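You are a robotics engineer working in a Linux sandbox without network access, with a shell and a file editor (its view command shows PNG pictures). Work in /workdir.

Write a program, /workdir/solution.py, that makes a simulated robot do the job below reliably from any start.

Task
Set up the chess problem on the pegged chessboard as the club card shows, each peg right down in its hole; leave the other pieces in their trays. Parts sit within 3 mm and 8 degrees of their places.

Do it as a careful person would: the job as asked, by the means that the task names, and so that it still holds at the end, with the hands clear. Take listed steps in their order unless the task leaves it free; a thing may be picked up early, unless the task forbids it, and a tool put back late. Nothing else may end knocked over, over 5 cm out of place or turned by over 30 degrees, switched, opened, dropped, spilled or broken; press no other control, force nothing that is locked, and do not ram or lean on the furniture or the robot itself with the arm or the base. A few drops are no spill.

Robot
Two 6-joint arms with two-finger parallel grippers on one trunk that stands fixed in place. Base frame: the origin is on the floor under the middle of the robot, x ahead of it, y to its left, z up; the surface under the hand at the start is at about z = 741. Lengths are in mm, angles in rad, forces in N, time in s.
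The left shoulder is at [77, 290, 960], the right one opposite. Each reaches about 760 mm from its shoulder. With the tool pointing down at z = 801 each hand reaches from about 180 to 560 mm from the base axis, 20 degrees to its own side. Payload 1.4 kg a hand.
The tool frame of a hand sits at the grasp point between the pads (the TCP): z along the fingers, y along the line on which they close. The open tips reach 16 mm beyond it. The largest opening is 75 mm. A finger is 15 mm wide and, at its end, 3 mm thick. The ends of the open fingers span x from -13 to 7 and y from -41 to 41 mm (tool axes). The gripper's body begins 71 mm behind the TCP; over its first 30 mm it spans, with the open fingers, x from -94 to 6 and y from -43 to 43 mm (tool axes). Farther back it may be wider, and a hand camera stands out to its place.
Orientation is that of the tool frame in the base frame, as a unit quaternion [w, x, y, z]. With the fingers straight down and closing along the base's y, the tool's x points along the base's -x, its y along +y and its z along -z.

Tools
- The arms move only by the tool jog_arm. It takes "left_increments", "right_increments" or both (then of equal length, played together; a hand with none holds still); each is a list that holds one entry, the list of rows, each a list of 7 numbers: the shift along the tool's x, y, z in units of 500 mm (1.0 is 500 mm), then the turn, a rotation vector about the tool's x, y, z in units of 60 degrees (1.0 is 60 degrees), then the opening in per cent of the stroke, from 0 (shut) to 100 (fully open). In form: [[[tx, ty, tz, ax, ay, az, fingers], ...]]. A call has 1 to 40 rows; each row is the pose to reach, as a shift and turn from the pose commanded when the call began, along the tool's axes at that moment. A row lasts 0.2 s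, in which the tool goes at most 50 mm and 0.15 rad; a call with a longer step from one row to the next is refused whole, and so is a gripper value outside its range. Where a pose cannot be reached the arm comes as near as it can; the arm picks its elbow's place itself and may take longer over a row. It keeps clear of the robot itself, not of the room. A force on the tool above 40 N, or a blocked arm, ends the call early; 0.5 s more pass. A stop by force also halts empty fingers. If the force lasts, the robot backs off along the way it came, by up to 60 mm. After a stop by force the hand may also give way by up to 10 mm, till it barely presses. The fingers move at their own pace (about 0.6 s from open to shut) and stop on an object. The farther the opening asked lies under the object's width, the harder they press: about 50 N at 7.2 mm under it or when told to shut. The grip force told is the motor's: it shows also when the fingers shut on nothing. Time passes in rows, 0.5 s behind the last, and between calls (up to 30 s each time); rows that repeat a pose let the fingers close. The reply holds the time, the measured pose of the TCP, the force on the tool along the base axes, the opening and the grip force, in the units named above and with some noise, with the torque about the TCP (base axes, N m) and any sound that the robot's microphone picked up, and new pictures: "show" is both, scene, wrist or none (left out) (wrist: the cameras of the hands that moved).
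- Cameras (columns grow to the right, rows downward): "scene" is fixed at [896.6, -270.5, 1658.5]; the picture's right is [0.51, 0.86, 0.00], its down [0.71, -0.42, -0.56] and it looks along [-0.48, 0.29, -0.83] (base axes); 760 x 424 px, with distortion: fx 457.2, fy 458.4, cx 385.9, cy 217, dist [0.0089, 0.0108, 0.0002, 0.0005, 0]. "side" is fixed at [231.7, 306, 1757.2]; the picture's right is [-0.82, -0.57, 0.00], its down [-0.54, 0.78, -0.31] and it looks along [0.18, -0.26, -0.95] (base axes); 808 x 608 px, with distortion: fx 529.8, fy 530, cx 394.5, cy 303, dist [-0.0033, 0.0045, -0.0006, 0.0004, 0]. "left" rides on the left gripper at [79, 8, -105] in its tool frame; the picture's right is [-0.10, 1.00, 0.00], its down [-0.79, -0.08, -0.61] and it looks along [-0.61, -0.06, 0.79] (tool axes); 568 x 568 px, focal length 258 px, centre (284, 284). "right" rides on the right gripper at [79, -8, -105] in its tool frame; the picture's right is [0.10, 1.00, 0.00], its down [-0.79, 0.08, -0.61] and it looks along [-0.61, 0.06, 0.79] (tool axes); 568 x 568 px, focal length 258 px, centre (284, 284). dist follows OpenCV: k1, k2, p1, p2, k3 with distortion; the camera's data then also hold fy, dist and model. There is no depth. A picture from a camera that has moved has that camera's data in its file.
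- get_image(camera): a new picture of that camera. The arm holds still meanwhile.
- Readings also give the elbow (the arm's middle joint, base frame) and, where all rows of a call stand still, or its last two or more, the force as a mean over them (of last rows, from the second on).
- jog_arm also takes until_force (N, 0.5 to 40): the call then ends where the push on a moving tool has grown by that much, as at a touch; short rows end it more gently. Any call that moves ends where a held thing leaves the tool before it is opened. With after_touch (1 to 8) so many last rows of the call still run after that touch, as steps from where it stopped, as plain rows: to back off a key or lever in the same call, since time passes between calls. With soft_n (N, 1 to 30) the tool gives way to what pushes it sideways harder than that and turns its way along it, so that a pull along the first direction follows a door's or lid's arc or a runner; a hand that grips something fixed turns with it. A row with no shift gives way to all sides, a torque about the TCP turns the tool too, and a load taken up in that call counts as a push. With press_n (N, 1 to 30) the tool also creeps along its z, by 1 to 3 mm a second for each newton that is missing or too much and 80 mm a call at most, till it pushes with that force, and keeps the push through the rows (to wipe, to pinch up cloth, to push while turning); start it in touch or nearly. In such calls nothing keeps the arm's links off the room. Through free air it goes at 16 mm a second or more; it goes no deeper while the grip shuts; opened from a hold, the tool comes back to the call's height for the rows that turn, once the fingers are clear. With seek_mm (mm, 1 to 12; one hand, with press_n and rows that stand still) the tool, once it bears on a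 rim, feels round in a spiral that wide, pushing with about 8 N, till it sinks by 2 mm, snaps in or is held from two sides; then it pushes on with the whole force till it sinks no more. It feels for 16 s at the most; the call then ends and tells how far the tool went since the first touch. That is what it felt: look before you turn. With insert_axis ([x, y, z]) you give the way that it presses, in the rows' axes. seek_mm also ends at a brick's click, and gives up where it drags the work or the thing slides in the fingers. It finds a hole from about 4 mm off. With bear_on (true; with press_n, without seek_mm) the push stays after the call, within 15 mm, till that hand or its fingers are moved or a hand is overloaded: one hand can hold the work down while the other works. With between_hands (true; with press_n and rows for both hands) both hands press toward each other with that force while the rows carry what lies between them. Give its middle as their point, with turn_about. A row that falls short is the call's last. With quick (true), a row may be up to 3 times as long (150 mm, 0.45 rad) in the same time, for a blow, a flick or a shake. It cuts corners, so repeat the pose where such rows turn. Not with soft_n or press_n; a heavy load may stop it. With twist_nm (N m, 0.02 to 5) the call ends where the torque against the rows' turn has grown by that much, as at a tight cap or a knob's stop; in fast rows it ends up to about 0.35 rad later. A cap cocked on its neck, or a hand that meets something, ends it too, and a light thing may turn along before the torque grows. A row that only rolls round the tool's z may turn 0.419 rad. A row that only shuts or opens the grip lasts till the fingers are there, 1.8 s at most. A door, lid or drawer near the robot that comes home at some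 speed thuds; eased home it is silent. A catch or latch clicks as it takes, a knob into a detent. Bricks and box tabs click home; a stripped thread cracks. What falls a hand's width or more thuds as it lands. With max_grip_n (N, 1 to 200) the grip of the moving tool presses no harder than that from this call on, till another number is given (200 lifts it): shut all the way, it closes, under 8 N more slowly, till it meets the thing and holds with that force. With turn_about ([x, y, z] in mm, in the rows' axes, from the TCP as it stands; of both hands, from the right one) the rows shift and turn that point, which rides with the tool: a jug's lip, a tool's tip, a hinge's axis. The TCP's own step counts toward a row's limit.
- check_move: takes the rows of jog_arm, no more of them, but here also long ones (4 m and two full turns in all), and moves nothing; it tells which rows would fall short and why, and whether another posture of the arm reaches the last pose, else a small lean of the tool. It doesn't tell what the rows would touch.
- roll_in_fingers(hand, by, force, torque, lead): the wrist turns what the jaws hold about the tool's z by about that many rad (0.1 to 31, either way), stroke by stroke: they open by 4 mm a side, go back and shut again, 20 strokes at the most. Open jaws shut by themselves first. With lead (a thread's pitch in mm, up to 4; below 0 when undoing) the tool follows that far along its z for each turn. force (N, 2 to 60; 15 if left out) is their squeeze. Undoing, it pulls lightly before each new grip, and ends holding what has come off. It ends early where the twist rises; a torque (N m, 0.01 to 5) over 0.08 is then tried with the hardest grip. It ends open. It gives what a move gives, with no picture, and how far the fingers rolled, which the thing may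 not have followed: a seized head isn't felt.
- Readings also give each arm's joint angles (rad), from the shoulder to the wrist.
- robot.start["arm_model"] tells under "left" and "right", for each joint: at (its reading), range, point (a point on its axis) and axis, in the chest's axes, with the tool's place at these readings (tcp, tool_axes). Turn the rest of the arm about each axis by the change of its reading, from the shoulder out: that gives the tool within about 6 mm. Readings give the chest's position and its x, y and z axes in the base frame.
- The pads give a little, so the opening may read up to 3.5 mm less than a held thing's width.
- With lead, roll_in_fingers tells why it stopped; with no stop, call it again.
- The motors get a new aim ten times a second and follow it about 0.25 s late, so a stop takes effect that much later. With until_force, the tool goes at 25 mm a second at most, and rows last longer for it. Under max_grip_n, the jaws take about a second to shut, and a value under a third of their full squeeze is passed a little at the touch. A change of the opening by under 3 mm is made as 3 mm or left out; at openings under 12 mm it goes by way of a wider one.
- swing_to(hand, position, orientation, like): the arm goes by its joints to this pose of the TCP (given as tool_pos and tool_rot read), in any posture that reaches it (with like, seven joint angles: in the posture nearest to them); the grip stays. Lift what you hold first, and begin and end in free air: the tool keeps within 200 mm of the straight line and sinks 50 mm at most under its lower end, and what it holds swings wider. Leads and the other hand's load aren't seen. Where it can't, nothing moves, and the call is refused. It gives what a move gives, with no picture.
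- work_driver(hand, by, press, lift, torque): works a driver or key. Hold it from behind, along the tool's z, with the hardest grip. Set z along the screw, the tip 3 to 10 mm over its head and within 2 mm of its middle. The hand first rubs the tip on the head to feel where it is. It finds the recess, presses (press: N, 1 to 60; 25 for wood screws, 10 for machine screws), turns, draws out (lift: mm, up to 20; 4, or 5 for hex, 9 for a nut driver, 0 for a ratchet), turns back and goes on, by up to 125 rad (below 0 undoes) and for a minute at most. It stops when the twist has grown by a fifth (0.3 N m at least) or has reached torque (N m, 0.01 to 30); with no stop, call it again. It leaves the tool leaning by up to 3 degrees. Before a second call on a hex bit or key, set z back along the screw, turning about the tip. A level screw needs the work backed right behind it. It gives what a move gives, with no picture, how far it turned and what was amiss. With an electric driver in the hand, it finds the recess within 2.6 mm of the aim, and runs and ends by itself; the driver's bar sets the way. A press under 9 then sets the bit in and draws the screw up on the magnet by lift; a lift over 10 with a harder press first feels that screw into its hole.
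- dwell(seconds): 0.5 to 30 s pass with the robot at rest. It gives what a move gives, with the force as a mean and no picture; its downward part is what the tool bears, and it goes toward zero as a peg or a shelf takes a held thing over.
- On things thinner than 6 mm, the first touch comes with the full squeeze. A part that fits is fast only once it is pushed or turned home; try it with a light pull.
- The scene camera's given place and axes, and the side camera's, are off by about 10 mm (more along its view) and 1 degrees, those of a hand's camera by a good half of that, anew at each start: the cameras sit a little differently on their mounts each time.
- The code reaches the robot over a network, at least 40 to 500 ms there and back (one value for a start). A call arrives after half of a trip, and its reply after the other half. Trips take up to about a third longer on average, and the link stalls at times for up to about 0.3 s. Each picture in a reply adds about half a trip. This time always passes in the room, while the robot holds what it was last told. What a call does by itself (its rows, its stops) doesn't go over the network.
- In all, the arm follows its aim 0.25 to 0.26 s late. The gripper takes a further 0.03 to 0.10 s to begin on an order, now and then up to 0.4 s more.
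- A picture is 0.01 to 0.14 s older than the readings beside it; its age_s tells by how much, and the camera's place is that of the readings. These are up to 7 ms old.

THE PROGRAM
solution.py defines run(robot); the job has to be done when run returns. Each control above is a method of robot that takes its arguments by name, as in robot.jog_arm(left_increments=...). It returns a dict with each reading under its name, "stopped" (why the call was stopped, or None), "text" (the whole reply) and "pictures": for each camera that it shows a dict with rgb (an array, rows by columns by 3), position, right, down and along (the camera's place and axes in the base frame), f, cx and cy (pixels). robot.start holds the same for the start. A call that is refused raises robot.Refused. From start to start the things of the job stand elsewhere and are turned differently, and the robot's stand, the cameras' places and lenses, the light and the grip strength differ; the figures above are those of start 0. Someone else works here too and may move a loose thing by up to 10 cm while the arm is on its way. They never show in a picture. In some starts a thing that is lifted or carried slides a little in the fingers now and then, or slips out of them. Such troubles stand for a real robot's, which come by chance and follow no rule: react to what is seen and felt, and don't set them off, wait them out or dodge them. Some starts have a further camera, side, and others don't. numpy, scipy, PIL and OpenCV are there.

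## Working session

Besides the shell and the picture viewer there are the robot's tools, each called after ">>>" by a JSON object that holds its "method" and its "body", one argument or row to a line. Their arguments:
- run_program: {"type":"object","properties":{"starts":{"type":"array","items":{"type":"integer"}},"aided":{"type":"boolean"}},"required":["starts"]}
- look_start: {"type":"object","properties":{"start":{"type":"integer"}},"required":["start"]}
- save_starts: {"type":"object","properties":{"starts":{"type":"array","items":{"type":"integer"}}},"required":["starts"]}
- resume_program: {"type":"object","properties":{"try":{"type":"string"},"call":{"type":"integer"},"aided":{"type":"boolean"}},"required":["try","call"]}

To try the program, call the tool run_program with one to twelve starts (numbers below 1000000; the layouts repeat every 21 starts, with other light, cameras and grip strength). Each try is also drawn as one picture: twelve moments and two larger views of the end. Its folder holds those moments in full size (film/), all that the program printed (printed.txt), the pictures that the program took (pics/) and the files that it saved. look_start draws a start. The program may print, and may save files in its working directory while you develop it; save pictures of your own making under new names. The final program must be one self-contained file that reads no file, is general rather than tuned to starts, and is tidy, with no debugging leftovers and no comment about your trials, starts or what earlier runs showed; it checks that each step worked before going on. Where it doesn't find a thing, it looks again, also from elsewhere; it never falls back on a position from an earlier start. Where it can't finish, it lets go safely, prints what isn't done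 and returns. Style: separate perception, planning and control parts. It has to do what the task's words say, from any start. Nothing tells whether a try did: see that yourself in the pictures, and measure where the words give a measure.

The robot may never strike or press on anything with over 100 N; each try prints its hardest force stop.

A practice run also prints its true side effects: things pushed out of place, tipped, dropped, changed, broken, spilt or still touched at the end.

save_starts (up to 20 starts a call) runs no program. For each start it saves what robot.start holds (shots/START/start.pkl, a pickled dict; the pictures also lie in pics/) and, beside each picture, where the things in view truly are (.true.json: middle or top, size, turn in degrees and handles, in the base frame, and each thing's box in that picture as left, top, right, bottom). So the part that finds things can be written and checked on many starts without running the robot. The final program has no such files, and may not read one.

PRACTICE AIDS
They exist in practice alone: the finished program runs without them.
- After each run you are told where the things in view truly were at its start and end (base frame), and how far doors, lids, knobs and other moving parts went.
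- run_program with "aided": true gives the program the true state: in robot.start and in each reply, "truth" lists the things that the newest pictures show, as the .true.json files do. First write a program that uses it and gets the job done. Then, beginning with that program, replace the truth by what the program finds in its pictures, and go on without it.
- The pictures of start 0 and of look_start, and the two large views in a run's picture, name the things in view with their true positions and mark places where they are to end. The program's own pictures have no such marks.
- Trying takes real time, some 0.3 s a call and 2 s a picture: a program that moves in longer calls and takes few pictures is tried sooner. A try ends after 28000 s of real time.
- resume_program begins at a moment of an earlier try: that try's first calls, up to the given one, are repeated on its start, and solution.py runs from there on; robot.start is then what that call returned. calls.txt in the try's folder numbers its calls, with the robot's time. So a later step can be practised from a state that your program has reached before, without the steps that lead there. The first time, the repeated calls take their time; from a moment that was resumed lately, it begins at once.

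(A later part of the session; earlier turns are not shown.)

>>> {"method": "run_program", "body": {
  "starts": [29,100,101,102,103,104,105,106,107,108,109,110],
  "aided": true
}}

```text
start 29: the program ran to its end; ended at 1361 s after 724 calls; force stops 0; side effects: none; picture: runs/028_start29/film.png
truly, at the start (base frame, mm): pegged chessboard middle [562.0, 47.0, 748.0], turned -83.0 degrees; white pegged king middle [477.0, 446.0, 751.0], turned 3.0 degrees; white pegged pawn middle [472.0, 375.0, 762.0], turned 152.0 degrees; white pegged knight middle [638.0, 368.0, 750.0], turned 37.0 degrees; white pegged queen middle [548.0, 282.0, 751.0], turned -88.0 degrees; black pegged pawn middle [430.0, -370.0, 762.0], turned 135.0 degrees; black pegged rook middle [470.0, -428.0, 746.0], turned -14.0 degrees; black pegged king middle [677.0, -224.0, 751.0], turned 163.0 degrees; black pegged pawn middle [523.0, -358.0, 762.0], turned 38.0 degrees; sandwich press switch middle [471.0, -666.0, 925.0], turned to -7.0 degrees (shut -7.0, open 7.0); empty can middle [-3.0, -608.0, 955.0], turned 179.0 degrees; white pegged rook middle [523.0, 442.0, 767.0], turned -91.0 degrees; empty can middle [-88.0, -607.0, 955.0], turned 179.0 degrees; black pegged queen middle [509.0, -258.0, 774.0], turned -91.0 degrees; white pegged bishop middle [593.0, 441.0, 771.0], turned -91.0 degrees; black pegged knight middle [578.0, -319.0, 769.0], turned -91.0 degrees
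truly, at the end (base frame, mm): pegged chessboard middle [562.0, 47.0, 748.0], turned -83.0 degrees; white pegged king middle [467.0, -39.0, 784.0], turned 65.0 degrees; white pegged pawn middle [496.0, -36.0, 769.0], turned 104.0 degrees; white pegged knight middle [619.0, -52.0, 774.0], turned 126.0 degrees; white pegged queen middle [576.0, 64.0, 779.0], turned -102.0 degrees; black pegged pawn middle [645.0, -19.0, 769.0], turned 130.0 degrees; black pegged rook middle [668.0, 45.0, 772.0], turned 171.0 degrees; black pegged king middle [679.0, -45.0, 784.0], turned 121.0 degrees; black pegged pawn middle [649.0, -48.0, 769.0], turned 77.0 degrees; black pegged queen middle [509.0, -258.0, 774.0], turned -91.0 degrees; white pegged rook middle [522.0, 442.0, 767.0], turned -91.0 degrees; black pegged knight middle [578.0, -319.0, 769.0], turned -91.0 degrees; black chessmen tray middle [574.0, -259.0, 746.0], turned -91.0 degrees; white chessmen tray middle [586.0, 381.0, 746.0], turned -91.0 degrees; sandwich press switch middle [471.0, -666.0, 925.0], turned to -7.0 degrees (shut -7.0, open 7.0); white pegged bishop middle [592.0, 441.0, 771.0], turned -91.0 degrees
truly, parts that move: sandwich press switch turns from -7 (shut) to 7 (open) degrees: -7 at the start, -7 to -7 on the way, -7 at the end
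Looking again, as the fingers don't get down to the black king.
Looking again, as the shove hasn't moved the white knight.
The problem is set up.
stock h8: T ! T H h7: H e8: T H g7: H h6: S ! S T H d5: S Tp H g2: H g1: Tp H inspect cpu 497

start 100: the program ran to its end; ended at 1661 s after 736 calls; force stops 0; side effects: none; picture: runs/028_start100/film.png
truly, at the start (base frame, mm): pegged chessboard middle [574.0, 77.0, 756.0], turned -89.0 degrees; white pegged king middle [406.0, 473.0, 758.0], turned -47.0 degrees; white pegged pawn middle [435.0, 370.0, 769.0], turned 69.0 degrees; white pegged knight middle [605.0, 356.0, 757.0], turned 29.0 degrees; white pegged queen middle [521.0, 278.0, 759.0], turned -104.0 degrees; black pegged pawn middle [430.0, -344.0, 769.0], turned -36.0 degrees; black pegged rook middle [465.0, -153.0, 759.0], turned 87.0 degrees; black pegged king middle [532.0, -153.0, 758.0], turned -89.0 degrees; black pegged pawn middle [563.0, -435.0, 753.0], turned 1.0 degrees; white pegged rook middle [471.0, 443.0, 775.0], turned -87.0 degrees; sandwich press switch middle [497.0, -667.0, 933.0], turned to -7.0 degrees (shut -7.0, open 7.0); black pegged queen middle [506.0, -257.0, 782.0], turned -87.0 degrees; white pegged bishop middle [541.0, 446.0, 778.0], turned -87.0 degrees; black pegged knight middle [579.0, -313.0, 776.0], turned -87.0 degrees; white chessmen tray middle [539.0, 386.0, 753.0], turned -87.0 degrees; black chessmen tray middle [571.0, -253.0, 753.0], turned -87.0 degrees
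truly, at the end (base frame, mm): pegged chessboard middle [574.0, 77.0, 756.0], turned -89.0 degrees; white pegged king middle [470.0, 1.0, 791.0], turned -65.0 degrees; white pegged pawn middle [500.0, 1.0, 776.0], turned 25.0 degrees; white pegged knight middle [621.0, -28.0, 781.0], turned 69.0 degrees; white pegged queen middle [589.0, 92.0, 787.0], turned -42.0 degrees; black pegged pawn middle [651.0, -27.0, 776.0], turned -37.0 degrees; black pegged rook middle [679.0, 63.0, 780.0], turned 76.0 degrees; black pegged king middle [681.0, -27.0, 791.0], turned 114.0 degrees; black pegged pawn middle [650.0, 3.0, 776.0], turned 81.0 degrees; white pegged rook middle [471.0, 443.0, 775.0], turned -87.0 degrees; black pegged queen middle [506.0, -257.0, 782.0], turned -87.0 degrees; white chessmen tray middle [539.0, 386.0, 753.0], turned -87.0 degrees; white pegged bishop middle [541.0, 446.0, 778.0], turned -87.0 degrees; black pegged knight middle [579.0, -313.0, 776.0], turned -87.0 degrees; black chessmen tray middle [571.0, -253.0, 753.0], turned -87.0 degrees; sandwich press switch middle [497.0, -667.0, 933.0], turned to -7.0 degrees (shut -7.0, open 7.0)
truly, parts that move: sandwich press switch turns from -7 (shut) to 7 (open) degrees: -7 at the start, -7 to -7 on the way, -7 at the end
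Looking again, as the left arm stopped short (stopped in row 4 (left hand): the held thing left the tool; the commanded pose is now the measured one).
The problem is set up.
stock h8: Tp T H h7: H e8: H g7: Tp H h6: T H d5: T H ! H g2: H g1: H inspect cpu 351

start 101: the program ran to its end; ended at 1219 s after 709 calls; force stops 0; side effects: none; picture: runs/028_start101/film.png
truly, at the start (base frame, mm): pegged chessboard middle [526.0, 165.0, 749.0], turned -78.0 degrees; white pegged king middle [394.0, 461.0, 751.0], turned -40.0 degrees; white pegged pawn middle [397.0, 530.0, 763.0], turned 134.0 degrees; white pegged knight middle [584.0, 481.0, 751.0], turned 10.0 degrees; white pegged queen middle [566.0, 556.0, 752.0], turned 32.0 degrees; black pegged pawn middle [442.0, -85.0, 763.0], turned -109.0 degrees; black pegged rook middle [463.0, -256.0, 752.0], turned -113.0 degrees; black pegged king middle [625.0, -215.0, 754.0], turned -58.0 degrees; black pegged pawn middle [629.0, -73.0, 763.0], turned -51.0 degrees; sandwich press switch middle [493.0, -559.0, 926.0], turned to -7.0 degrees (shut -7.0, open 7.0); empty can middle [15.0, -543.0, 956.0], turned -176.0 degrees; white pegged rook middle [447.0, 549.0, 768.0], turned -86.0 degrees; black pegged queen middle [495.0, -149.0, 775.0], turned -86.0 degrees; black pegged knight middle [569.0, -204.0, 770.0], turned -86.0 degrees; white pegged bishop middle [517.0, 554.0, 772.0], turned -86.0 degrees; white chessmen tray middle [516.0, 494.0, 747.0], turned -86.0 degrees
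truly, at the end (base frame, mm): pegged chessboard middle [526.0, 165.0, 749.0], turned -78.0 degrees; white pegged king middle [439.0, 70.0, 785.0], turned 25.0 degrees; white pegged pawn middle [468.0, 77.0, 770.0], turned 70.0 degrees; white pegged knight middle [591.0, 71.0, 775.0], turned 114.0 degrees; white pegged queen middle [538.0, 183.0, 780.0], turned 142.0 degrees; black pegged pawn middle [615.0, 107.0, 770.0], turned -116.0 degrees; black pegged rook middle [632.0, 171.0, 773.0], turned 67.0 degrees; black pegged king middle [650.0, 83.0, 785.0], turned 26.0 degrees; black pegged pawn middle [621.0, 78.0, 770.0], turned -10.0 degrees; white pegged rook middle [447.0, 549.0, 768.0], turned -86.0 degrees; black pegged queen middle [495.0, -149.0, 775.0], turned -86.0 degrees; sandwich press switch middle [493.0, -559.0, 926.0], turned to -7.0 degrees (shut -7.0, open 7.0); white chessmen tray middle [516.0, 494.0, 747.0], turned -86.0 degrees; black pegged knight middle [569.0, -204.0, 770.0], turned -86.0 degrees; white pegged bishop middle [517.0, 554.0, 772.0], turned -86.0 degrees; empty can middle [15.0, -543.0, 956.0], turned -176.0 degrees
truly, parts that move: sandwich press switch turns from -7 (shut) to 7 (open) degrees: -7 at the start, -7 to -7 on the way, -7 at the end
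Looking again, as the fingers don't get down to the black king.
Looking again, as the left arm stopped short (stopped in row 4 (left hand): the held thing left the tool; the commanded pose is now the measured one).
The problem is set up.
stock h8: T ! T H h7: H e8: T H g7: H h6: H d5: H ! T H g2: H g1: T H inspect cpu 327

start 102: the program ran to its end; ended at 1541 s after 913 calls; force stops 0; side effects: none; picture: runs/028_start102/film.png
truly, at the start (base frame, mm): pegged chessboard middle [577.0, 71.0, 756.0], turned -99.0 degrees; white pegged king middle [536.0, 382.0, 787.0], turned -93.0 degrees; white pegged pawn middle [467.0, 316.0, 759.0], turned 38.0 degrees; white pegged knight middle [663.0, 410.0, 758.0], turned 94.0 degrees; white pegged queen middle [565.0, 266.0, 759.0], turned -77.0 degrees; black pegged pawn middle [437.0, -361.0, 770.0], turned -88.0 degrees; black pegged rook middle [497.0, -317.0, 775.0], turned -93.0 degrees; black pegged king middle [531.0, -127.0, 762.0], turned -52.0 degrees; black pegged pawn middle [582.0, -372.0, 770.0], turned 38.0 degrees; black pegged queen middle [500.0, -257.0, 782.0], turned -93.0 degrees; black chessmen tray middle [565.0, -260.0, 754.0], turned -93.0 degrees; white pegged rook middle [540.0, 442.0, 775.0], turned -93.0 degrees; black pegged knight middle [567.0, -321.0, 777.0], turned -93.0 degrees; white pegged bishop middle [610.0, 438.0, 779.0], turned -93.0 degrees; white chessmen tray middle [601.0, 379.0, 754.0], turned -93.0 degrees; black player clock key middle [166.0, 824.0, 791.0], slid to -0.0 (shut 0.0, open 3.0)
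truly, at the end (base frame, mm): pegged chessboard middle [577.0, 71.0, 756.0], turned -99.0 degrees; white pegged king middle [462.0, 14.0, 792.0], turned -138.0 degrees; white pegged pawn middle [491.0, 9.0, 777.0], turned -64.0 degrees; white pegged knight middle [605.0, -40.0, 782.0], turned 58.0 degrees; white pegged queen middle [594.0, 84.0, 787.0], turned -76.0 degrees; black pegged pawn middle [639.0, -15.0, 777.0], turned -88.0 degrees; black pegged rook middle [678.0, 40.0, 780.0], turned -51.0 degrees; black pegged king middle [665.0, -49.0, 792.0], turned 54.0 degrees; black pegged pawn middle [635.0, -44.0, 777.0], turned 32.0 degrees; black pegged queen middle [500.0, -257.0, 782.0], turned -93.0 degrees; white pegged rook middle [540.0, 442.0, 775.0], turned -93.0 degrees; black pegged knight middle [567.0, -321.0, 777.0], turned -93.0 degrees; black chessmen tray middle [565.0, -260.0, 754.0], turned -93.0 degrees; white chessmen tray middle [601.0, 379.0, 754.0], turned -93.0 degrees; sandwich press switch middle [447.0, -663.0, 933.0], turned to -7.0 degrees (shut -7.0, open 7.0); white pegged bishop middle [610.0, 438.0, 779.0], turned -93.0 degrees
truly, parts that move: black player clock key slides from 0 (shut) to 3 (open) mm: -0 at the start, -0 to -0 on the way, -0 at the end; sandwich press switch turns from -7 (shut) to 7 (open) degrees: -7 at the start, -7 to -7 on the way, -7 at the end
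Looking again, as the black pawn can't be set in as it is held.
The problem is set up.
stock e8: H miss H h8: T H h7: H g7: H miss miss miss ! T H h6: T H d5: T H g2: T H miss g1: H inspect cpu 436

start 103: the program ran to its end; ended at 1364 s after 738 calls; force stops 0; side effects: none; picture: runs/028_start103/film.png
truly, at the start (base frame, mm): pegged chessboard middle [585.0, 133.0, 745.0], turned -94.0 degrees; white pegged king middle [468.0, 423.0, 748.0], turned -34.0 degrees; white pegged pawn middle [457.0, 475.0, 748.0], turned 106.0 degrees; white pegged knight middle [669.0, 493.0, 747.0], turned -19.0 degrees; white pegged queen middle [558.0, 341.0, 748.0], turned -73.0 degrees; black pegged pawn middle [494.0, -74.0, 759.0], turned -89.0 degrees; black pegged rook middle [426.0, -311.0, 752.0], turned -4.0 degrees; black pegged king middle [547.0, -292.0, 748.0], turned -102.0 degrees; black pegged pawn middle [535.0, -23.0, 743.0], turned 178.0 degrees; sandwich press switch middle [452.0, -596.0, 922.0], turned to -7.0 degrees (shut -7.0, open 7.0); black pegged queen middle [498.0, -189.0, 771.0], turned -92.0 degrees; white chessmen tray middle [587.0, 448.0, 743.0], turned -92.0 degrees; white pegged rook middle [524.0, 511.0, 764.0], turned -92.0 degrees; black pegged knight middle [565.0, -251.0, 766.0], turned -92.0 degrees; sandwich press plate middle [558.0, -714.0, 987.0], turned to -0.0 degrees (shut 0.0, open 100.0); white pegged bishop middle [594.0, 508.0, 768.0], turned -92.0 degrees
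truly, at the end (base frame, mm): pegged chessboard middle [585.0, 133.0, 745.0], turned -94.0 degrees; white pegged king middle [476.0, 65.0, 781.0], turned 86.0 degrees; white pegged pawn middle [506.0, 64.0, 766.0], turned -179.0 degrees; white pegged knight middle [623.0, 26.0, 771.0], turned 107.0 degrees; white pegged queen middle [601.0, 148.0, 777.0], turned 65.0 degrees; black pegged pawn middle [653.0, 24.0, 766.0], turned -67.0 degrees; black pegged rook middle [689.0, 111.0, 770.0], turned 68.0 degrees; black pegged king middle [683.0, 22.0, 781.0], turned 69.0 degrees; black pegged pawn middle [655.0, 54.0, 766.0], turned 95.0 degrees; sandwich press switch middle [452.0, -596.0, 922.0], turned to -7.0 degrees (shut -7.0, open 7.0); black pegged queen middle [498.0, -189.0, 771.0], turned -92.0 degrees; black pegged knight middle [565.0, -251.0, 766.0], turned -92.0 degrees; white pegged rook middle [524.0, 511.0, 764.0], turned -92.0 degrees; black chessmen tray middle [563.0, -191.0, 743.0], turned -92.0 degrees; white chessmen tray middle [587.0, 448.0, 743.0], turned -92.0 degrees; empty can middle [-21.0, -529.0, 952.0], turned 178.0 degrees
truly, parts that move: sandwich press switch turns from -7 (shut) to 7 (open) degrees: -7 at the start, -7 to -7 on the way, -7 at the end; sandwich press plate turns from 0 (shut) to 100 (open) degrees: -0 at the start, -0 to -0 on the way, -0 at the end
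The problem is set up.
stock h8: Tp H e8: T H h7: H g7: Tp H h6: T H d5: T H g2: T H miss g1: H inspect cpu 403

start 104: the program ran to its end; ended at 965 s after 583 calls; force stops 0; side effects: none; picture: runs/028_start104/film.png
truly, at the start (base frame, mm): pegged chessboard middle [583.0, -7.0, 760.0], turned -87.0 degrees; white pegged king middle [445.0, 340.0, 762.0], turned 178.0 degrees; white pegged pawn middle [448.0, 246.0, 774.0], turned 138.0 degrees; white pegged knight middle [628.0, 242.0, 762.0], turned 171.0 degrees; white pegged queen middle [541.0, 181.0, 763.0], turned 138.0 degrees; black pegged pawn middle [455.0, -198.0, 774.0], turned -172.0 degrees; black pegged rook middle [501.0, -378.0, 779.0], turned -89.0 degrees; black pegged king middle [656.0, -251.0, 762.0], turned -74.0 degrees; black pegged pawn middle [568.0, -419.0, 774.0], turned -54.0 degrees; black pegged queen middle [501.0, -318.0, 786.0], turned -89.0 degrees; black chessmen tray middle [566.0, -317.0, 758.0], turned -89.0 degrees; black pegged knight middle [571.0, -377.0, 781.0], turned -89.0 degrees; white pegged rook middle [495.0, 382.0, 779.0], turned -89.0 degrees; white chessmen tray middle [560.0, 323.0, 758.0], turned -89.0 degrees; white pegged bishop middle [565.0, 383.0, 783.0], turned -89.0 degrees
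truly, at the end (base frame, mm): pegged chessboard middle [583.0, -7.0, 760.0], turned -87.0 degrees; white pegged king middle [482.0, -87.0, 796.0], turned 51.0 degrees; white pegged pawn middle [511.0, -85.0, 781.0], turned 109.0 degrees; white pegged knight middle [632.0, -110.0, 786.0], turned 111.0 degrees; white pegged queen middle [597.0, 9.0, 791.0], turned 74.0 degrees; black pegged pawn middle [662.0, -108.0, 781.0], turned -169.0 degrees; black pegged rook middle [688.0, -18.0, 784.0], turned -100.0 degrees; black pegged king middle [693.0, -107.0, 796.0], turned 125.0 degrees; black pegged pawn middle [661.0, -79.0, 781.0], turned -30.0 degrees; black pegged queen middle [501.0, -318.0, 786.0], turned -89.0 degrees; white pegged rook middle [495.0, 382.0, 779.0], turned -89.0 degrees; black chessmen tray middle [566.0, -317.0, 758.0], turned -89.0 degrees; black pegged knight middle [571.0, -377.0, 781.0], turned -89.0 degrees; white pegged bishop middle [565.0, 382.0, 783.0], turned -89.0 degrees; white chessmen tray middle [561.0, 322.0, 758.0], turned -89.0 degrees; sandwich press switch middle [474.0, -727.0, 937.0], turned to -7.0 degrees (shut -7.0, open 7.0)
truly, parts that move: sandwich press switch turns from -7 (shut) to 7 (open) degrees: -7 at the start, -7 to -7 on the way, -7 at the end; black player clock key slides from 0 (shut) to 3 (open) mm: -0 at the start, -0 to -0 on the way, -0 at the end
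Looking again, as things round the black rook aren't where they were.
The problem is set up.
stock h8: T H h7: H e8: H ! H g7: H h6: T H d5: H g2: H g1: H inspect cpu 230

start 105: the program ran to its end; ended at 1126 s after 650 calls; force stops 0; side effects: none; picture: runs/028_start105/film.png
truly, at the start (base frame, mm): pegged chessboard middle [575.0, 14.0, 744.0], turned -97.0 degrees; white pegged king middle [462.0, 330.0, 746.0], turned 175.0 degrees; white pegged pawn middle [475.0, 387.0, 757.0], turned 138.0 degrees; white pegged knight middle [650.0, 414.0, 745.0], turned 12.0 degrees; white pegged queen middle [588.0, 237.0, 749.0], turned 168.0 degrees; black pegged pawn middle [417.0, -161.0, 757.0], turned -15.0 degrees; black pegged rook middle [460.0, -329.0, 763.0], turned -96.0 degrees; black pegged king middle [469.0, -370.0, 746.0], turned 86.0 degrees; black pegged pawn middle [479.0, -165.0, 757.0], turned 38.0 degrees; black pegged queen middle [466.0, -269.0, 770.0], turned -96.0 degrees; black chessmen tray middle [531.0, -276.0, 741.0], turned -96.0 degrees; white pegged rook middle [536.0, 427.0, 763.0], turned -96.0 degrees; white chessmen tray middle [595.0, 361.0, 741.0], turned -96.0 degrees; black pegged knight middle [529.0, -336.0, 764.0], turned -96.0 degrees; white pegged bishop middle [606.0, 420.0, 766.0], turned -96.0 degrees
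truly, at the end (base frame, mm): pegged chessboard middle [575.0, 14.0, 744.0], turned -97.0 degrees; white pegged king middle [461.0, -47.0, 779.0], turned 8.0 degrees; white pegged pawn middle [491.0, -50.0, 764.0], turned 91.0 degrees; white pegged knight middle [606.0, -96.0, 769.0], turned 112.0 degrees; white pegged queen middle [591.0, 27.0, 775.0], turned 115.0 degrees; black pegged pawn middle [640.0, -70.0, 764.0], turned -24.0 degrees; black pegged rook middle [677.0, -14.0, 768.0], turned -46.0 degrees; black pegged king middle [665.0, -103.0, 779.0], turned 141.0 degrees; black pegged pawn middle [636.0, -99.0, 764.0], turned 28.0 degrees; black pegged queen middle [466.0, -269.0, 770.0], turned -96.0 degrees; white pegged rook middle [536.0, 427.0, 763.0], turned -96.0 degrees; black pegged knight middle [529.0, -336.0, 764.0], turned -96.0 degrees; black chessmen tray middle [531.0, -276.0, 741.0], turned -96.0 degrees; white chessmen tray middle [595.0, 361.0, 741.0], turned -96.0 degrees; white pegged bishop middle [605.0, 421.0, 766.0], turned -95.0 degrees; sandwich press switch middle [395.0, -673.0, 920.0], turned to -7.0 degrees (shut -7.0, open 7.0)
truly, parts that move: sandwich press switch turns from -7 (shut) to 7 (open) degrees: -7 at the start, -7 to -7 on the way, -7 at the end
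The problem is set up.
stock h8: S T H e8: H h7: H g7: H h6: S S T H d5: H g2: H g1: H inspect cpu 308

start 106: the program ran to its end; ended at 1368 s after 724 calls; force stops 0; side effects: none; picture: runs/028_start106/film.png
truly, at the start (base frame, mm): pegged chessboard middle [560.0, 30.0, 749.0], turned -90.0 degrees; white pegged king middle [387.0, 292.0, 754.0], turned 85.0 degrees; white pegged pawn middle [401.0, 398.0, 763.0], turned 75.0 degrees; white pegged knight middle [588.0, 371.0, 751.0], turned 5.0 degrees; white pegged queen middle [479.0, 219.0, 754.0], turned -163.0 degrees; black pegged pawn middle [479.0, -411.0, 763.0], turned 172.0 degrees; black pegged rook middle [492.0, -358.0, 768.0], turned -87.0 degrees; black pegged king middle [649.0, -324.0, 751.0], turned 79.0 degrees; black pegged pawn middle [505.0, -193.0, 763.0], turned -107.0 degrees; white pegged rook middle [457.0, 402.0, 768.0], turned -87.0 degrees; white chessmen tray middle [525.0, 345.0, 747.0], turned -87.0 degrees; sandwich press switch middle [478.0, -708.0, 926.0], turned to -7.0 degrees (shut -7.0, open 7.0); white pegged bishop middle [527.0, 405.0, 772.0], turned -87.0 degrees; empty can middle [1.0, -680.0, 956.0], turned -177.0 degrees; black pegged queen middle [489.0, -298.0, 775.0], turned -87.0 degrees; black pegged knight middle [562.0, -354.0, 770.0], turned -87.0 degrees
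truly, at the end (base frame, mm): pegged chessboard middle [560.0, 30.0, 749.0], turned -90.0 degrees; white pegged king middle [455.0, -45.0, 785.0], turned -124.0 degrees; white pegged pawn middle [485.0, -45.0, 770.0], turned 30.0 degrees; white pegged knight middle [605.0, -75.0, 775.0], turned 62.0 degrees; white pegged queen middle [575.0, 45.0, 780.0], turned 134.0 degrees; black pegged pawn middle [635.0, -44.0, 770.0], turned -176.0 degrees; black pegged rook middle [665.0, 15.0, 773.0], turned -63.0 degrees; black pegged king middle [665.0, -75.0, 785.0], turned 110.0 degrees; black pegged pawn middle [635.0, -74.0, 770.0], turned -103.0 degrees; white pegged rook middle [457.0, 402.0, 768.0], turned -87.0 degrees; black pegged queen middle [489.0, -298.0, 775.0], turned -87.0 degrees; white pegged bishop middle [527.0, 405.0, 772.0], turned -87.0 degrees; white chessmen tray middle [525.0, 345.0, 747.0], turned -87.0 degrees; black pegged knight middle [562.0, -354.0, 770.0], turned -87.0 degrees; black chessmen tray middle [554.0, -295.0, 747.0], turned -87.0 degrees; sandwich press switch middle [478.0, -708.0, 926.0], turned to -7.0 degrees (shut -7.0, open 7.0)
truly, parts that move: sandwich press switch turns from -7 (shut) to 7 (open) degrees: -7 at the start, -7 to -7 on the way, -7 at the end
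Looking again, as the black king isn't found.
The problem is set up.
stock h8: T ! H h7: H e8: H g7: H h6: T H d5: T H g2: H g1: T H inspect cpu 373

start 107: the program ran to its end; ended at 1232 s after 756 calls; force stops 0; side effects: none; picture: runs/028_start107/film.png
truly, at the start (base frame, mm): pegged chessboard middle [521.0, 187.0, 745.0], turned -84.0 degrees; white pegged king middle [449.0, 652.0, 748.0], turned -178.0 degrees; white pegged pawn middle [388.0, 486.0, 759.0], turned 88.0 degrees; white pegged knight middle [502.0, 419.0, 753.0], turned -146.0 degrees; white pegged queen middle [599.0, 501.0, 748.0], turned 53.0 degrees; black pegged pawn middle [440.0, -62.0, 759.0], turned -83.0 degrees; black pegged rook middle [434.0, -13.0, 751.0], turned -126.0 degrees; black pegged king middle [542.0, -225.0, 748.0], turned -96.0 degrees; black pegged pawn middle [607.0, -73.0, 759.0], turned -28.0 degrees; white pegged rook middle [431.0, 571.0, 764.0], turned -85.0 degrees; white chessmen tray middle [502.0, 517.0, 743.0], turned -85.0 degrees; empty can middle [27.0, -531.0, 952.0], turned -175.0 degrees; white pegged bishop middle [501.0, 577.0, 768.0], turned -85.0 degrees; black pegged queen middle [496.0, -126.0, 771.0], turned -85.0 degrees; black pegged knight middle [572.0, -179.0, 766.0], turned -85.0 degrees; empty can middle [-58.0, -539.0, 952.0], turned -175.0 degrees
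truly, at the end (base frame, mm): pegged chessboard middle [521.0, 187.0, 745.0], turned -84.0 degrees; white pegged king middle [423.0, 102.0, 781.0], turned 17.0 degrees; white pegged pawn middle [454.0, 105.0, 766.0], turned 35.0 degrees; white pegged knight middle [576.0, 87.0, 771.0], turned 73.0 degrees; white pegged queen middle [534.0, 203.0, 776.0], turned 46.0 degrees; black pegged pawn middle [602.0, 120.0, 766.0], turned -93.0 degrees; black pegged rook middle [626.0, 182.0, 769.0], turned 137.0 degrees; black pegged king middle [636.0, 93.0, 781.0], turned 56.0 degrees; black pegged pawn middle [605.0, 90.0, 766.0], turned -17.0 degrees; white pegged rook middle [431.0, 571.0, 764.0], turned -85.0 degrees; white chessmen tray middle [502.0, 517.0, 743.0], turned -85.0 degrees; black pegged queen middle [496.0, -126.0, 771.0], turned -85.0 degrees; sandwich press switch middle [504.0, -536.0, 922.0], turned to -7.0 degrees (shut -7.0, open 7.0); white pegged bishop middle [501.0, 577.0, 768.0], turned -85.0 degrees; black pegged knight middle [572.0, -179.0, 766.0], turned -85.0 degrees; black chessmen tray middle [561.0, -120.0, 743.0], turned -85.0 degrees
truly, parts that move: sandwich press plate turns from 0 (shut) to 100 (open) degrees: -0 at the start, -0 to -0 on the way, -0 at the end; sandwich press switch turns from -7 (shut) to 7 (open) degrees: -7 at the start, -7 to -7 on the way, -7 at the end
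Looking again, as the fingers don't get down to the black king.
Looking again, as the right arm stopped short (stopped in row 4 (right hand): the held thing left the tool; the commanded pose is now the measured one).
The problem is set up.
stock h8: Tp ! Tp ! Tp H h7: H e8: H H g7: H h6: H d5: T H g2: H miss miss g1: T H inspect cpu 377

start 108: the program ran to its end; ended at 1208 s after 718 calls; force stops 0; side effects: none; picture: runs/028_start108/film.png
truly, at the start (base frame, mm): pegged chessboard middle [540.0, 72.0, 758.0], turned 9.0 degrees; white pegged king middle [462.0, 387.0, 789.0], turned -84.0 degrees; white pegged pawn middle [405.0, 427.0, 772.0], turned 51.0 degrees; white pegged knight middle [586.0, 301.0, 760.0], turned 84.0 degrees; white pegged queen middle [578.0, 348.0, 761.0], turned -174.0 degrees; black pegged pawn middle [461.0, -345.0, 772.0], turned 177.0 degrees; black pegged rook middle [508.0, -354.0, 761.0], turned 70.0 degrees; black pegged king middle [661.0, -283.0, 761.0], turned -52.0 degrees; black pegged pawn middle [633.0, -184.0, 772.0], turned -44.0 degrees; white pegged rook middle [456.0, 446.0, 777.0], turned -84.0 degrees; sandwich press switch middle [538.0, -660.0, 935.0], turned to -7.0 degrees (shut -7.0, open 7.0); white pegged bishop middle [526.0, 453.0, 781.0], turned -84.0 degrees; black pegged queen middle [526.0, -250.0, 784.0], turned -84.0 degrees; white chessmen tray middle [527.0, 393.0, 756.0], turned -84.0 degrees; black pegged knight middle [602.0, -303.0, 779.0], turned -84.0 degrees; black chessmen tray middle [591.0, -244.0, 756.0], turned -84.0 degrees
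truly, at the end (base frame, mm): pegged chessboard middle [540.0, 72.0, 758.0], turned 9.0 degrees; white pegged king middle [631.0, -20.0, 794.0], turned -128.0 degrees; white pegged pawn middle [627.0, 10.0, 779.0], turned -41.0 degrees; white pegged knight middle [637.0, 132.0, 784.0], turned 109.0 degrees; white pegged queen middle [524.0, 84.0, 789.0], turned 46.0 degrees; black pegged pawn middle [603.0, 157.0, 779.0], turned -118.0 degrees; black pegged rook middle [539.0, 178.0, 782.0], turned 37.0 degrees; black pegged king middle [627.0, 192.0, 794.0], turned 69.0 degrees; black pegged pawn middle [632.0, 163.0, 779.0], turned 21.0 degrees; white pegged rook middle [456.0, 446.0, 777.0], turned -84.0 degrees; black pegged queen middle [526.0, -250.0, 784.0], turned -84.0 degrees; white chessmen tray middle [526.0, 393.0, 756.0], turned -84.0 degrees; white pegged bishop middle [525.0, 453.0, 781.0], turned -84.0 degrees; black pegged knight middle [602.0, -303.0, 779.0], turned -84.0 degrees; black chessmen tray middle [591.0, -244.0, 756.0], turned -84.0 degrees; sandwich press switch middle [538.0, -660.0, 935.0], turned to -7.0 degrees (shut -7.0, open 7.0)
truly, parts that move: sandwich press switch turns from -7 (shut) to 7 (open) degrees: -7 at the start, -7 to -7 on the way, -7 at the end
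The problem is set up.
stock h7: H H h6: T H h8: T H g1: H g2: H g7: H H e8: T H d5: T H inspect cpu 329

start 109: the program ran to its end; ended at 905 s after 517 calls; force stops 0; side effects: none; picture: runs/028_start109/film.png
truly, at the start (base frame, mm): pegged chessboard middle [518.0, 131.0, 753.0], turned -167.0 degrees; white pegged king middle [397.0, 465.0, 755.0], turned -12.0 degrees; white pegged pawn middle [406.0, 383.0, 766.0], turned -54.0 degrees; white pegged knight middle [508.0, 355.0, 754.0], turned -85.0 degrees; white pegged queen middle [608.0, 388.0, 756.0], turned -66.0 degrees; black pegged pawn middle [435.0, -302.0, 766.0], turned -99.0 degrees; black pegged rook middle [473.0, -295.0, 758.0], turned 10.0 degrees; black pegged king middle [571.0, -181.0, 783.0], turned 140.0 degrees; black pegged pawn middle [640.0, -168.0, 766.0], turned -112.0 degrees; black pegged queen middle [501.0, -187.0, 779.0], turned -85.0 degrees; white pegged rook middle [440.0, 511.0, 772.0], turned -85.0 degrees; black chessmen tray middle [566.0, -181.0, 750.0], turned -85.0 degrees; black pegged knight middle [576.0, -240.0, 773.0], turned -85.0 degrees; white pegged bishop middle [510.0, 517.0, 775.0], turned -85.0 degrees; white chessmen tray middle [510.0, 456.0, 750.0], turned -85.0 degrees; black player clock key middle [16.0, 835.0, 788.0], slid to -0.0 (shut 0.0, open 3.0)
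truly, at the end (base frame, mm): pegged chessboard middle [518.0, 131.0, 753.0], turned -167.0 degrees; white pegged king middle [422.0, 216.0, 788.0], turned 122.0 degrees; white pegged pawn middle [429.0, 187.0, 773.0], turned -76.0 degrees; white pegged knight middle [426.0, 63.0, 778.0], turned 46.0 degrees; white pegged queen middle [536.0, 120.0, 784.0], turned 78.0 degrees; black pegged pawn middle [433.0, 34.0, 773.0], turned -77.0 degrees; black pegged rook middle [527.0, 25.0, 777.0], turned 106.0 degrees; black pegged king middle [440.0, 5.0, 788.0], turned 173.0 degrees; black pegged pawn middle [463.0, 40.0, 773.0], turned -96.0 degrees; white pegged rook middle [440.0, 511.0, 772.0], turned -85.0 degrees; black pegged queen middle [501.0, -187.0, 779.0], turned -85.0 degrees; white chessmen tray middle [510.0, 456.0, 750.0], turned -85.0 degrees; sandwich press switch middle [506.0, -597.0, 930.0], turned to -7.0 degrees (shut -7.0, open 7.0); black pegged knight middle [576.0, -240.0, 773.0], turned -85.0 degrees; white pegged bishop middle [510.0, 517.0, 775.0], turned -85.0 degrees; black chessmen tray middle [566.0, -181.0, 750.0], turned -85.0 degrees
truly, parts that move: black player clock key slides from 0 (shut) to 3 (open) mm: -0 at the start, -0 to -0 on the way, -0 at the end; sandwich press switch turns from -7 (shut) to 7 (open) degrees: -7 at the start, -7 to -7 on the way, -7 at the end
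The problem is set up.
stock d5: T H e8: H g7: H h7: H h8: H g2: H miss g1: H h6: T H inspect cpu 205

start 110: the program ran to its end; ended at 1069 s after 642 calls; force stops 0; side effects: none; picture: runs/028_start110/film.png
truly, at the start (base frame, mm): pegged chessboard middle [567.0, 154.0, 757.0], turned 173.0 degrees; white pegged king middle [456.0, 514.0, 762.0], turned 118.0 degrees; white pegged pawn middle [487.0, 460.0, 771.0], turned 69.0 degrees; white pegged knight middle [638.0, 532.0, 765.0], turned -112.0 degrees; white pegged queen middle [668.0, 445.0, 760.0], turned 170.0 degrees; black pegged pawn middle [442.0, -250.0, 771.0], turned 124.0 degrees; black pegged rook middle [468.0, -100.0, 760.0], turned 177.0 degrees; black pegged king middle [632.0, -170.0, 760.0], turned -38.0 degrees; black pegged pawn middle [562.0, -282.0, 771.0], turned 91.0 degrees; sandwich press switch middle [465.0, -578.0, 934.0], turned to -7.0 degrees (shut -7.0, open 7.0); empty can middle [-8.0, -514.0, 964.0], turned 178.0 degrees; black pegged queen middle [508.0, -170.0, 783.0], turned -92.0 degrees; black pegged knight middle [576.0, -232.0, 778.0], turned -92.0 degrees; empty can middle [-93.0, -511.0, 964.0], turned 178.0 degrees; sandwich press plate middle [571.0, -695.0, 999.0], turned to -0.0 degrees (shut 0.0, open 100.0); white pegged rook middle [531.0, 529.0, 776.0], turned -92.0 degrees
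truly, at the end (base frame, mm): pegged chessboard middle [567.0, 154.0, 757.0], turned 173.0 degrees; white pegged king middle [505.0, 267.0, 793.0], turned -84.0 degrees; white pegged pawn middle [501.0, 237.0, 778.0], turned 134.0 degrees; white pegged knight middle [457.0, 121.0, 783.0], turned -10.0 degrees; white pegged queen middle [580.0, 136.0, 788.0], turned 7.0 degrees; black pegged pawn middle [484.0, 88.0, 778.0], turned 156.0 degrees; black pegged rook middle [539.0, 51.0, 781.0], turned 109.0 degrees; black pegged king middle [450.0, 62.0, 793.0], turned 31.0 degrees; black pegged pawn middle [454.0, 92.0, 778.0], turned 106.0 degrees; sandwich press switch middle [465.0, -578.0, 934.0], turned to -7.0 degrees (shut -7.0, open 7.0); black pegged queen middle [508.0, -170.0, 783.0], turned -92.0 degrees; black pegged knight middle [576.0, -232.0, 778.0], turned -92.0 degrees; empty can middle [-8.0, -514.0, 964.0], turned 178.0 degrees; white pegged rook middle [531.0, 529.0, 776.0], turned -92.0 degrees; black chessmen tray middle [573.0, -172.0, 755.0], turned -92.0 degrees; white chessmen tray middle [594.0, 467.0, 755.0], turned -92.0 degrees
truly, parts that move: sandwich press switch turns from -7 (shut) to 7 (open) degrees: -7 at the start, -7 to -7 on the way, -7 at the end; sandwich press plate turns from 0 (shut) to 100 (open) degrees: -0 at the start, -0 to -0 on the way, -0 at the end
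The problem is set up.
stock d5: T H e8: T H g1: H g2: H miss g7: H h7: H h6: H h8: T H inspect cpu 279
```

```bash
cd /workdir; ls; cat build.sh; wc -l src/*.py; ls runs | tail -15
```

```text
build.sh
dev
held
over
pics
runs
shots
solution.py
src
src_023
src_026
start0
v
#!/bin/bash
# build.sh [extra dev files]
cd /workdir
python - "$@" <<'P'
import glob,sys
s='\n\n\n'.join(open(f).read().strip('\n') for f in sorted(glob.glob('src/[a-z]_*.py')))+'\n'
for f in sys.argv[1:]: s+=open('dev/'+f+'.py').read()+'\n'
open('solution.py','w').write(s);compile(s,'solution.py','exec');print(len(s.splitlines()),'lines')
P
   203 src/a_geometry.py
   133 src/b_things.py
   251 src/c_camera.py
   326 src/d_furniture.py
   375 src/e_pieces.py
    98 src/f_card.py
   156 src/g_scene.py
   166 src/h_clearance.py
    92 src/i_paths.py
   372 src/j_grasps.py
   111 src/k_arm.py
   161 src/l_crew.py
   262 src/m_handling.py
   180 src/n_job.py
  2886 total
026_start39
026_start40
026_start6
028_start100
028_start101
028_start102
028_start103
028_start104
028_start105
028_start106
028_start107
028_start108
028_start109
028_start110
028_start29
```

```bash
cd /workdir; cat src/n_job.py
```

```text
# ======================================================================================
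# Control: the job.
# ======================================================================================

class Job:
    """Fills the card's squares, far ones first, and looks again after every setback."""

    MOST_STEPS = 12  # For one square.

    def __init__(self, robot):
        self.crew = Crew(robot)
        self.scene, self.steps = self.crew.scene, {}

    def _occupant(self, square):
        """The right piece if it sits on its square, else None."""
        hole = self.scene.board.hole(square)
        return next((piece for piece in self.scene.pieces
                     if piece.name == self.scene.problem[square] and piece.sits_in(hole)), None)

    def open_squares(self):
        """The squares still to be filled: those far off and those that will be hemmed in come first."""
        holes = {square: self.scene.board.hole(square) for square in self.scene.problem}
        urgency = {square: hole[0] + 12 * sum(norm(hole - other) < 1.2 * SQUARE for other in holes.values())
                   for square, hole in holes.items() if self._occupant(square) is None}
        return sorted(urgency, key=urgency.get, reverse=True)

    def _candidates(self, square):
        placed_well = [self._occupant(other) for other in self.scene.problem]
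        return [piece for piece in self.scene.pieces if piece.name == self.scene.problem[square] and piece not in placed_well]

    def _router(self, piece, ignore=()):
        return Router(self.scene, [arm.eye for arm in self.crew.arms.values()], piece, ignore)

    def _areas(self):
        """The frames of the table's parts: the trays from the left, then the table's front and the board."""
        board = self.scene.board.frame
        fronts = [pose(about(UP, -np.pi / 2), board[:3, 3] + [-240, aside, 0]) for aside in (-200, 200)]
        return sorted((tray.frame for tray in self.scene.trays), key=lambda frame: -frame[1, 3]) + fronts + [board]

    def _search_for(self, square):
        """Looks for a piece for a square: where it was last seen, then all over the table."""
        frames = self._areas()
        for piece in [lost for lost in self.scene.lost if lost.name == self.scene.problem[square]]:
            self.crew.examine(piece, (-50, -15, 20, 55), 170)
            frames.sort(key=lambda frame: norm(frame[:3, 3] - piece.middle))
        for frame in frames:
            if not self._candidates(square):
                self.crew.survey(frame, (50 - 5 * (self.steps[square] % 4)) * DEG)
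        if not self._candidates(square):
            self.steps[square] += self.MOST_STEPS // 3
            raise Setback(f"the {' '.join(self.scene.problem[square])} isn't found")

    def _handle(self, router, plan):
        """Carries out a route's next move, or a shove."""
        handler = Handler(self.crew, router.piece, plan.hold)
        try:
            if isinstance(plan, Shove):
                handler.shove(plan.stroke)
                return
            handler.pick()
            if plan.stop.upright:
                handler.set_in(plan.stop.at(PEG_LENGTH))
            else:
                handler.lay_down([plan.stop], router.table_spots)
        except Setback:
            handler.recover(router.table_spots)
            raise

    def _make_way(self, router, least_gain):
        """For a piece that is hard to take: moves a needed neighbour that is in the way to a spare
        hole, or shoves the piece, if that lowers the risk by enough. Tells if it did either."""
        piece, wanted = router.piece, router.taking_risk - least_gain
        needed = [other for square in self.open_squares() for other in self._candidates(square) if other is not piece]
        for other in needed:
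            if norm(other.middle - piece.middle) < 200 and self._router(piece, [other]).taking_risk + 0.3 < wanted:
                its_router = self._router(other)
                route = its_router.route_to(its_router.spare_holes)
                if route.hold is not None:
                    self._handle(its_router, route)
                    return True
        shove = Shove() if piece.upright else plan_shove(self.scene, router.rooms.values(), piece)
        if shove.risk < wanted:
            self._handle(router, shove)
            return True
        return False

    def _advance(self, square):
        """Takes a piece one move nearer to a square."""
        hole = self.scene.board.hole(square)
        self.steps[square] += 1
        if not self._candidates(square):
            self._search_for(square)
            return
        piece = min(self._candidates(square), key=lambda piece: norm(piece.middle - hole) - 150 * piece.upright - 2000 * min(piece.agreement, 0.68))
        if not self.scene.is_seated(piece):
            for tray in self.scene.trays:
                if tray.gap(piece.middle) < 50:
                    self.crew.check_tray(tray)
            self.crew.examine(piece)
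            piece = next((seen for seen in self._candidates(square) if norm(seen.middle - piece.middle) < 25), None)
            if piece is None:
                return
        router = self._router(piece)
        if router.taking_risk < 2.4 or not self._make_way(router, 0.8 + 0.2 * self.steps[square]):
            route = router.route_to([standing_in(piece, hole)])
            if route.hold is None:
                self.steps[square] += self.MOST_STEPS // 3
                raise Setback(f"there is no way for the {piece} to {square}")
            self._handle(router, route)

    def _persist(self, step, *choices):
        """Carries out a step with each of some choices in turn, till it works."""
        for choice in choices[:-1]:
            try:
                return step(choice)
            except Setback as setback:
                print(f"Looking again, as {setback}.")
        return step(choices[-1])

    def take_stock(self):
        """Finds board, trays and pieces. Pieces that were set on the board are taken to have gone with it."""
        seated = [replace(piece, frame=inverse(self.scene.board.frame) @ piece.frame)
                  for piece in self.scene.pieces + self.scene.lost if self.scene.is_seated(piece)]
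        self._persist(self.crew.find_furniture, 4, 6, 8)
        self.scene.pieces = [replace(piece, frame=self.scene.board.frame @ piece.frame) for piece in seated]
        self.scene.problem = self.scene.problem or self.crew.read_card()
        if seated:
            self.crew.inspect_board()
        for frame in self._areas()[:4 if self.steps else 2]:
            self._persist(partial(self.crew.survey, frame), 40 * DEG, 30 * DEG)
        self.steps, self.crew.surprises = dict.fromkeys(self.scene.problem, 0), 0

    def work(self):
        """Works till a look over the board shows the job done, which it tells, or till it is stuck."""
        inspections = 0
        while not self.crew.confused and inspections < 4:
            squares = [square for square in self.open_squares() if self.steps[square] < self.MOST_STEPS]
            if self.open_squares() and not squares:
                break
            try:
                if squares:
                    self._advance(squares[0])
                else:
                    inspections += 1
                    self.crew.inspect_board()
                    if not self.open_squares():
                        return True
            except Setback as setback:
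                print(f"Looking again, as {setback}.")
        return False

    def clear_hands(self):
        for hand in HANDS * 2:
            try:
                self.crew.park(hand)
            except Setback as setback:
                print(f"The {hand} hand isn't out of the way yet, as {setback}.")

    def undone(self):
        """What is left to do, in words."""
        if self.scene.board is None or not self.scene.problem:
            return "the board, the trays or the card couldn't be made out"
        return ", ".join(f"no {' '.join(self.scene.problem[square])} is seen on {square}"
                         for square in self.open_squares()) or "the last look over the board"


def run(robot):
    job = Job(robot)
    for _ in range(4):
        try:
            job.take_stock()
            done = job.work()
        except Setback as setback:
            print(f"Starting over, as {setback}.")
            done = False
        job.clear_hands()
        if done:
            print("The problem is set up.")
            return
    print(f"Not done: {job.undone()}.")
```

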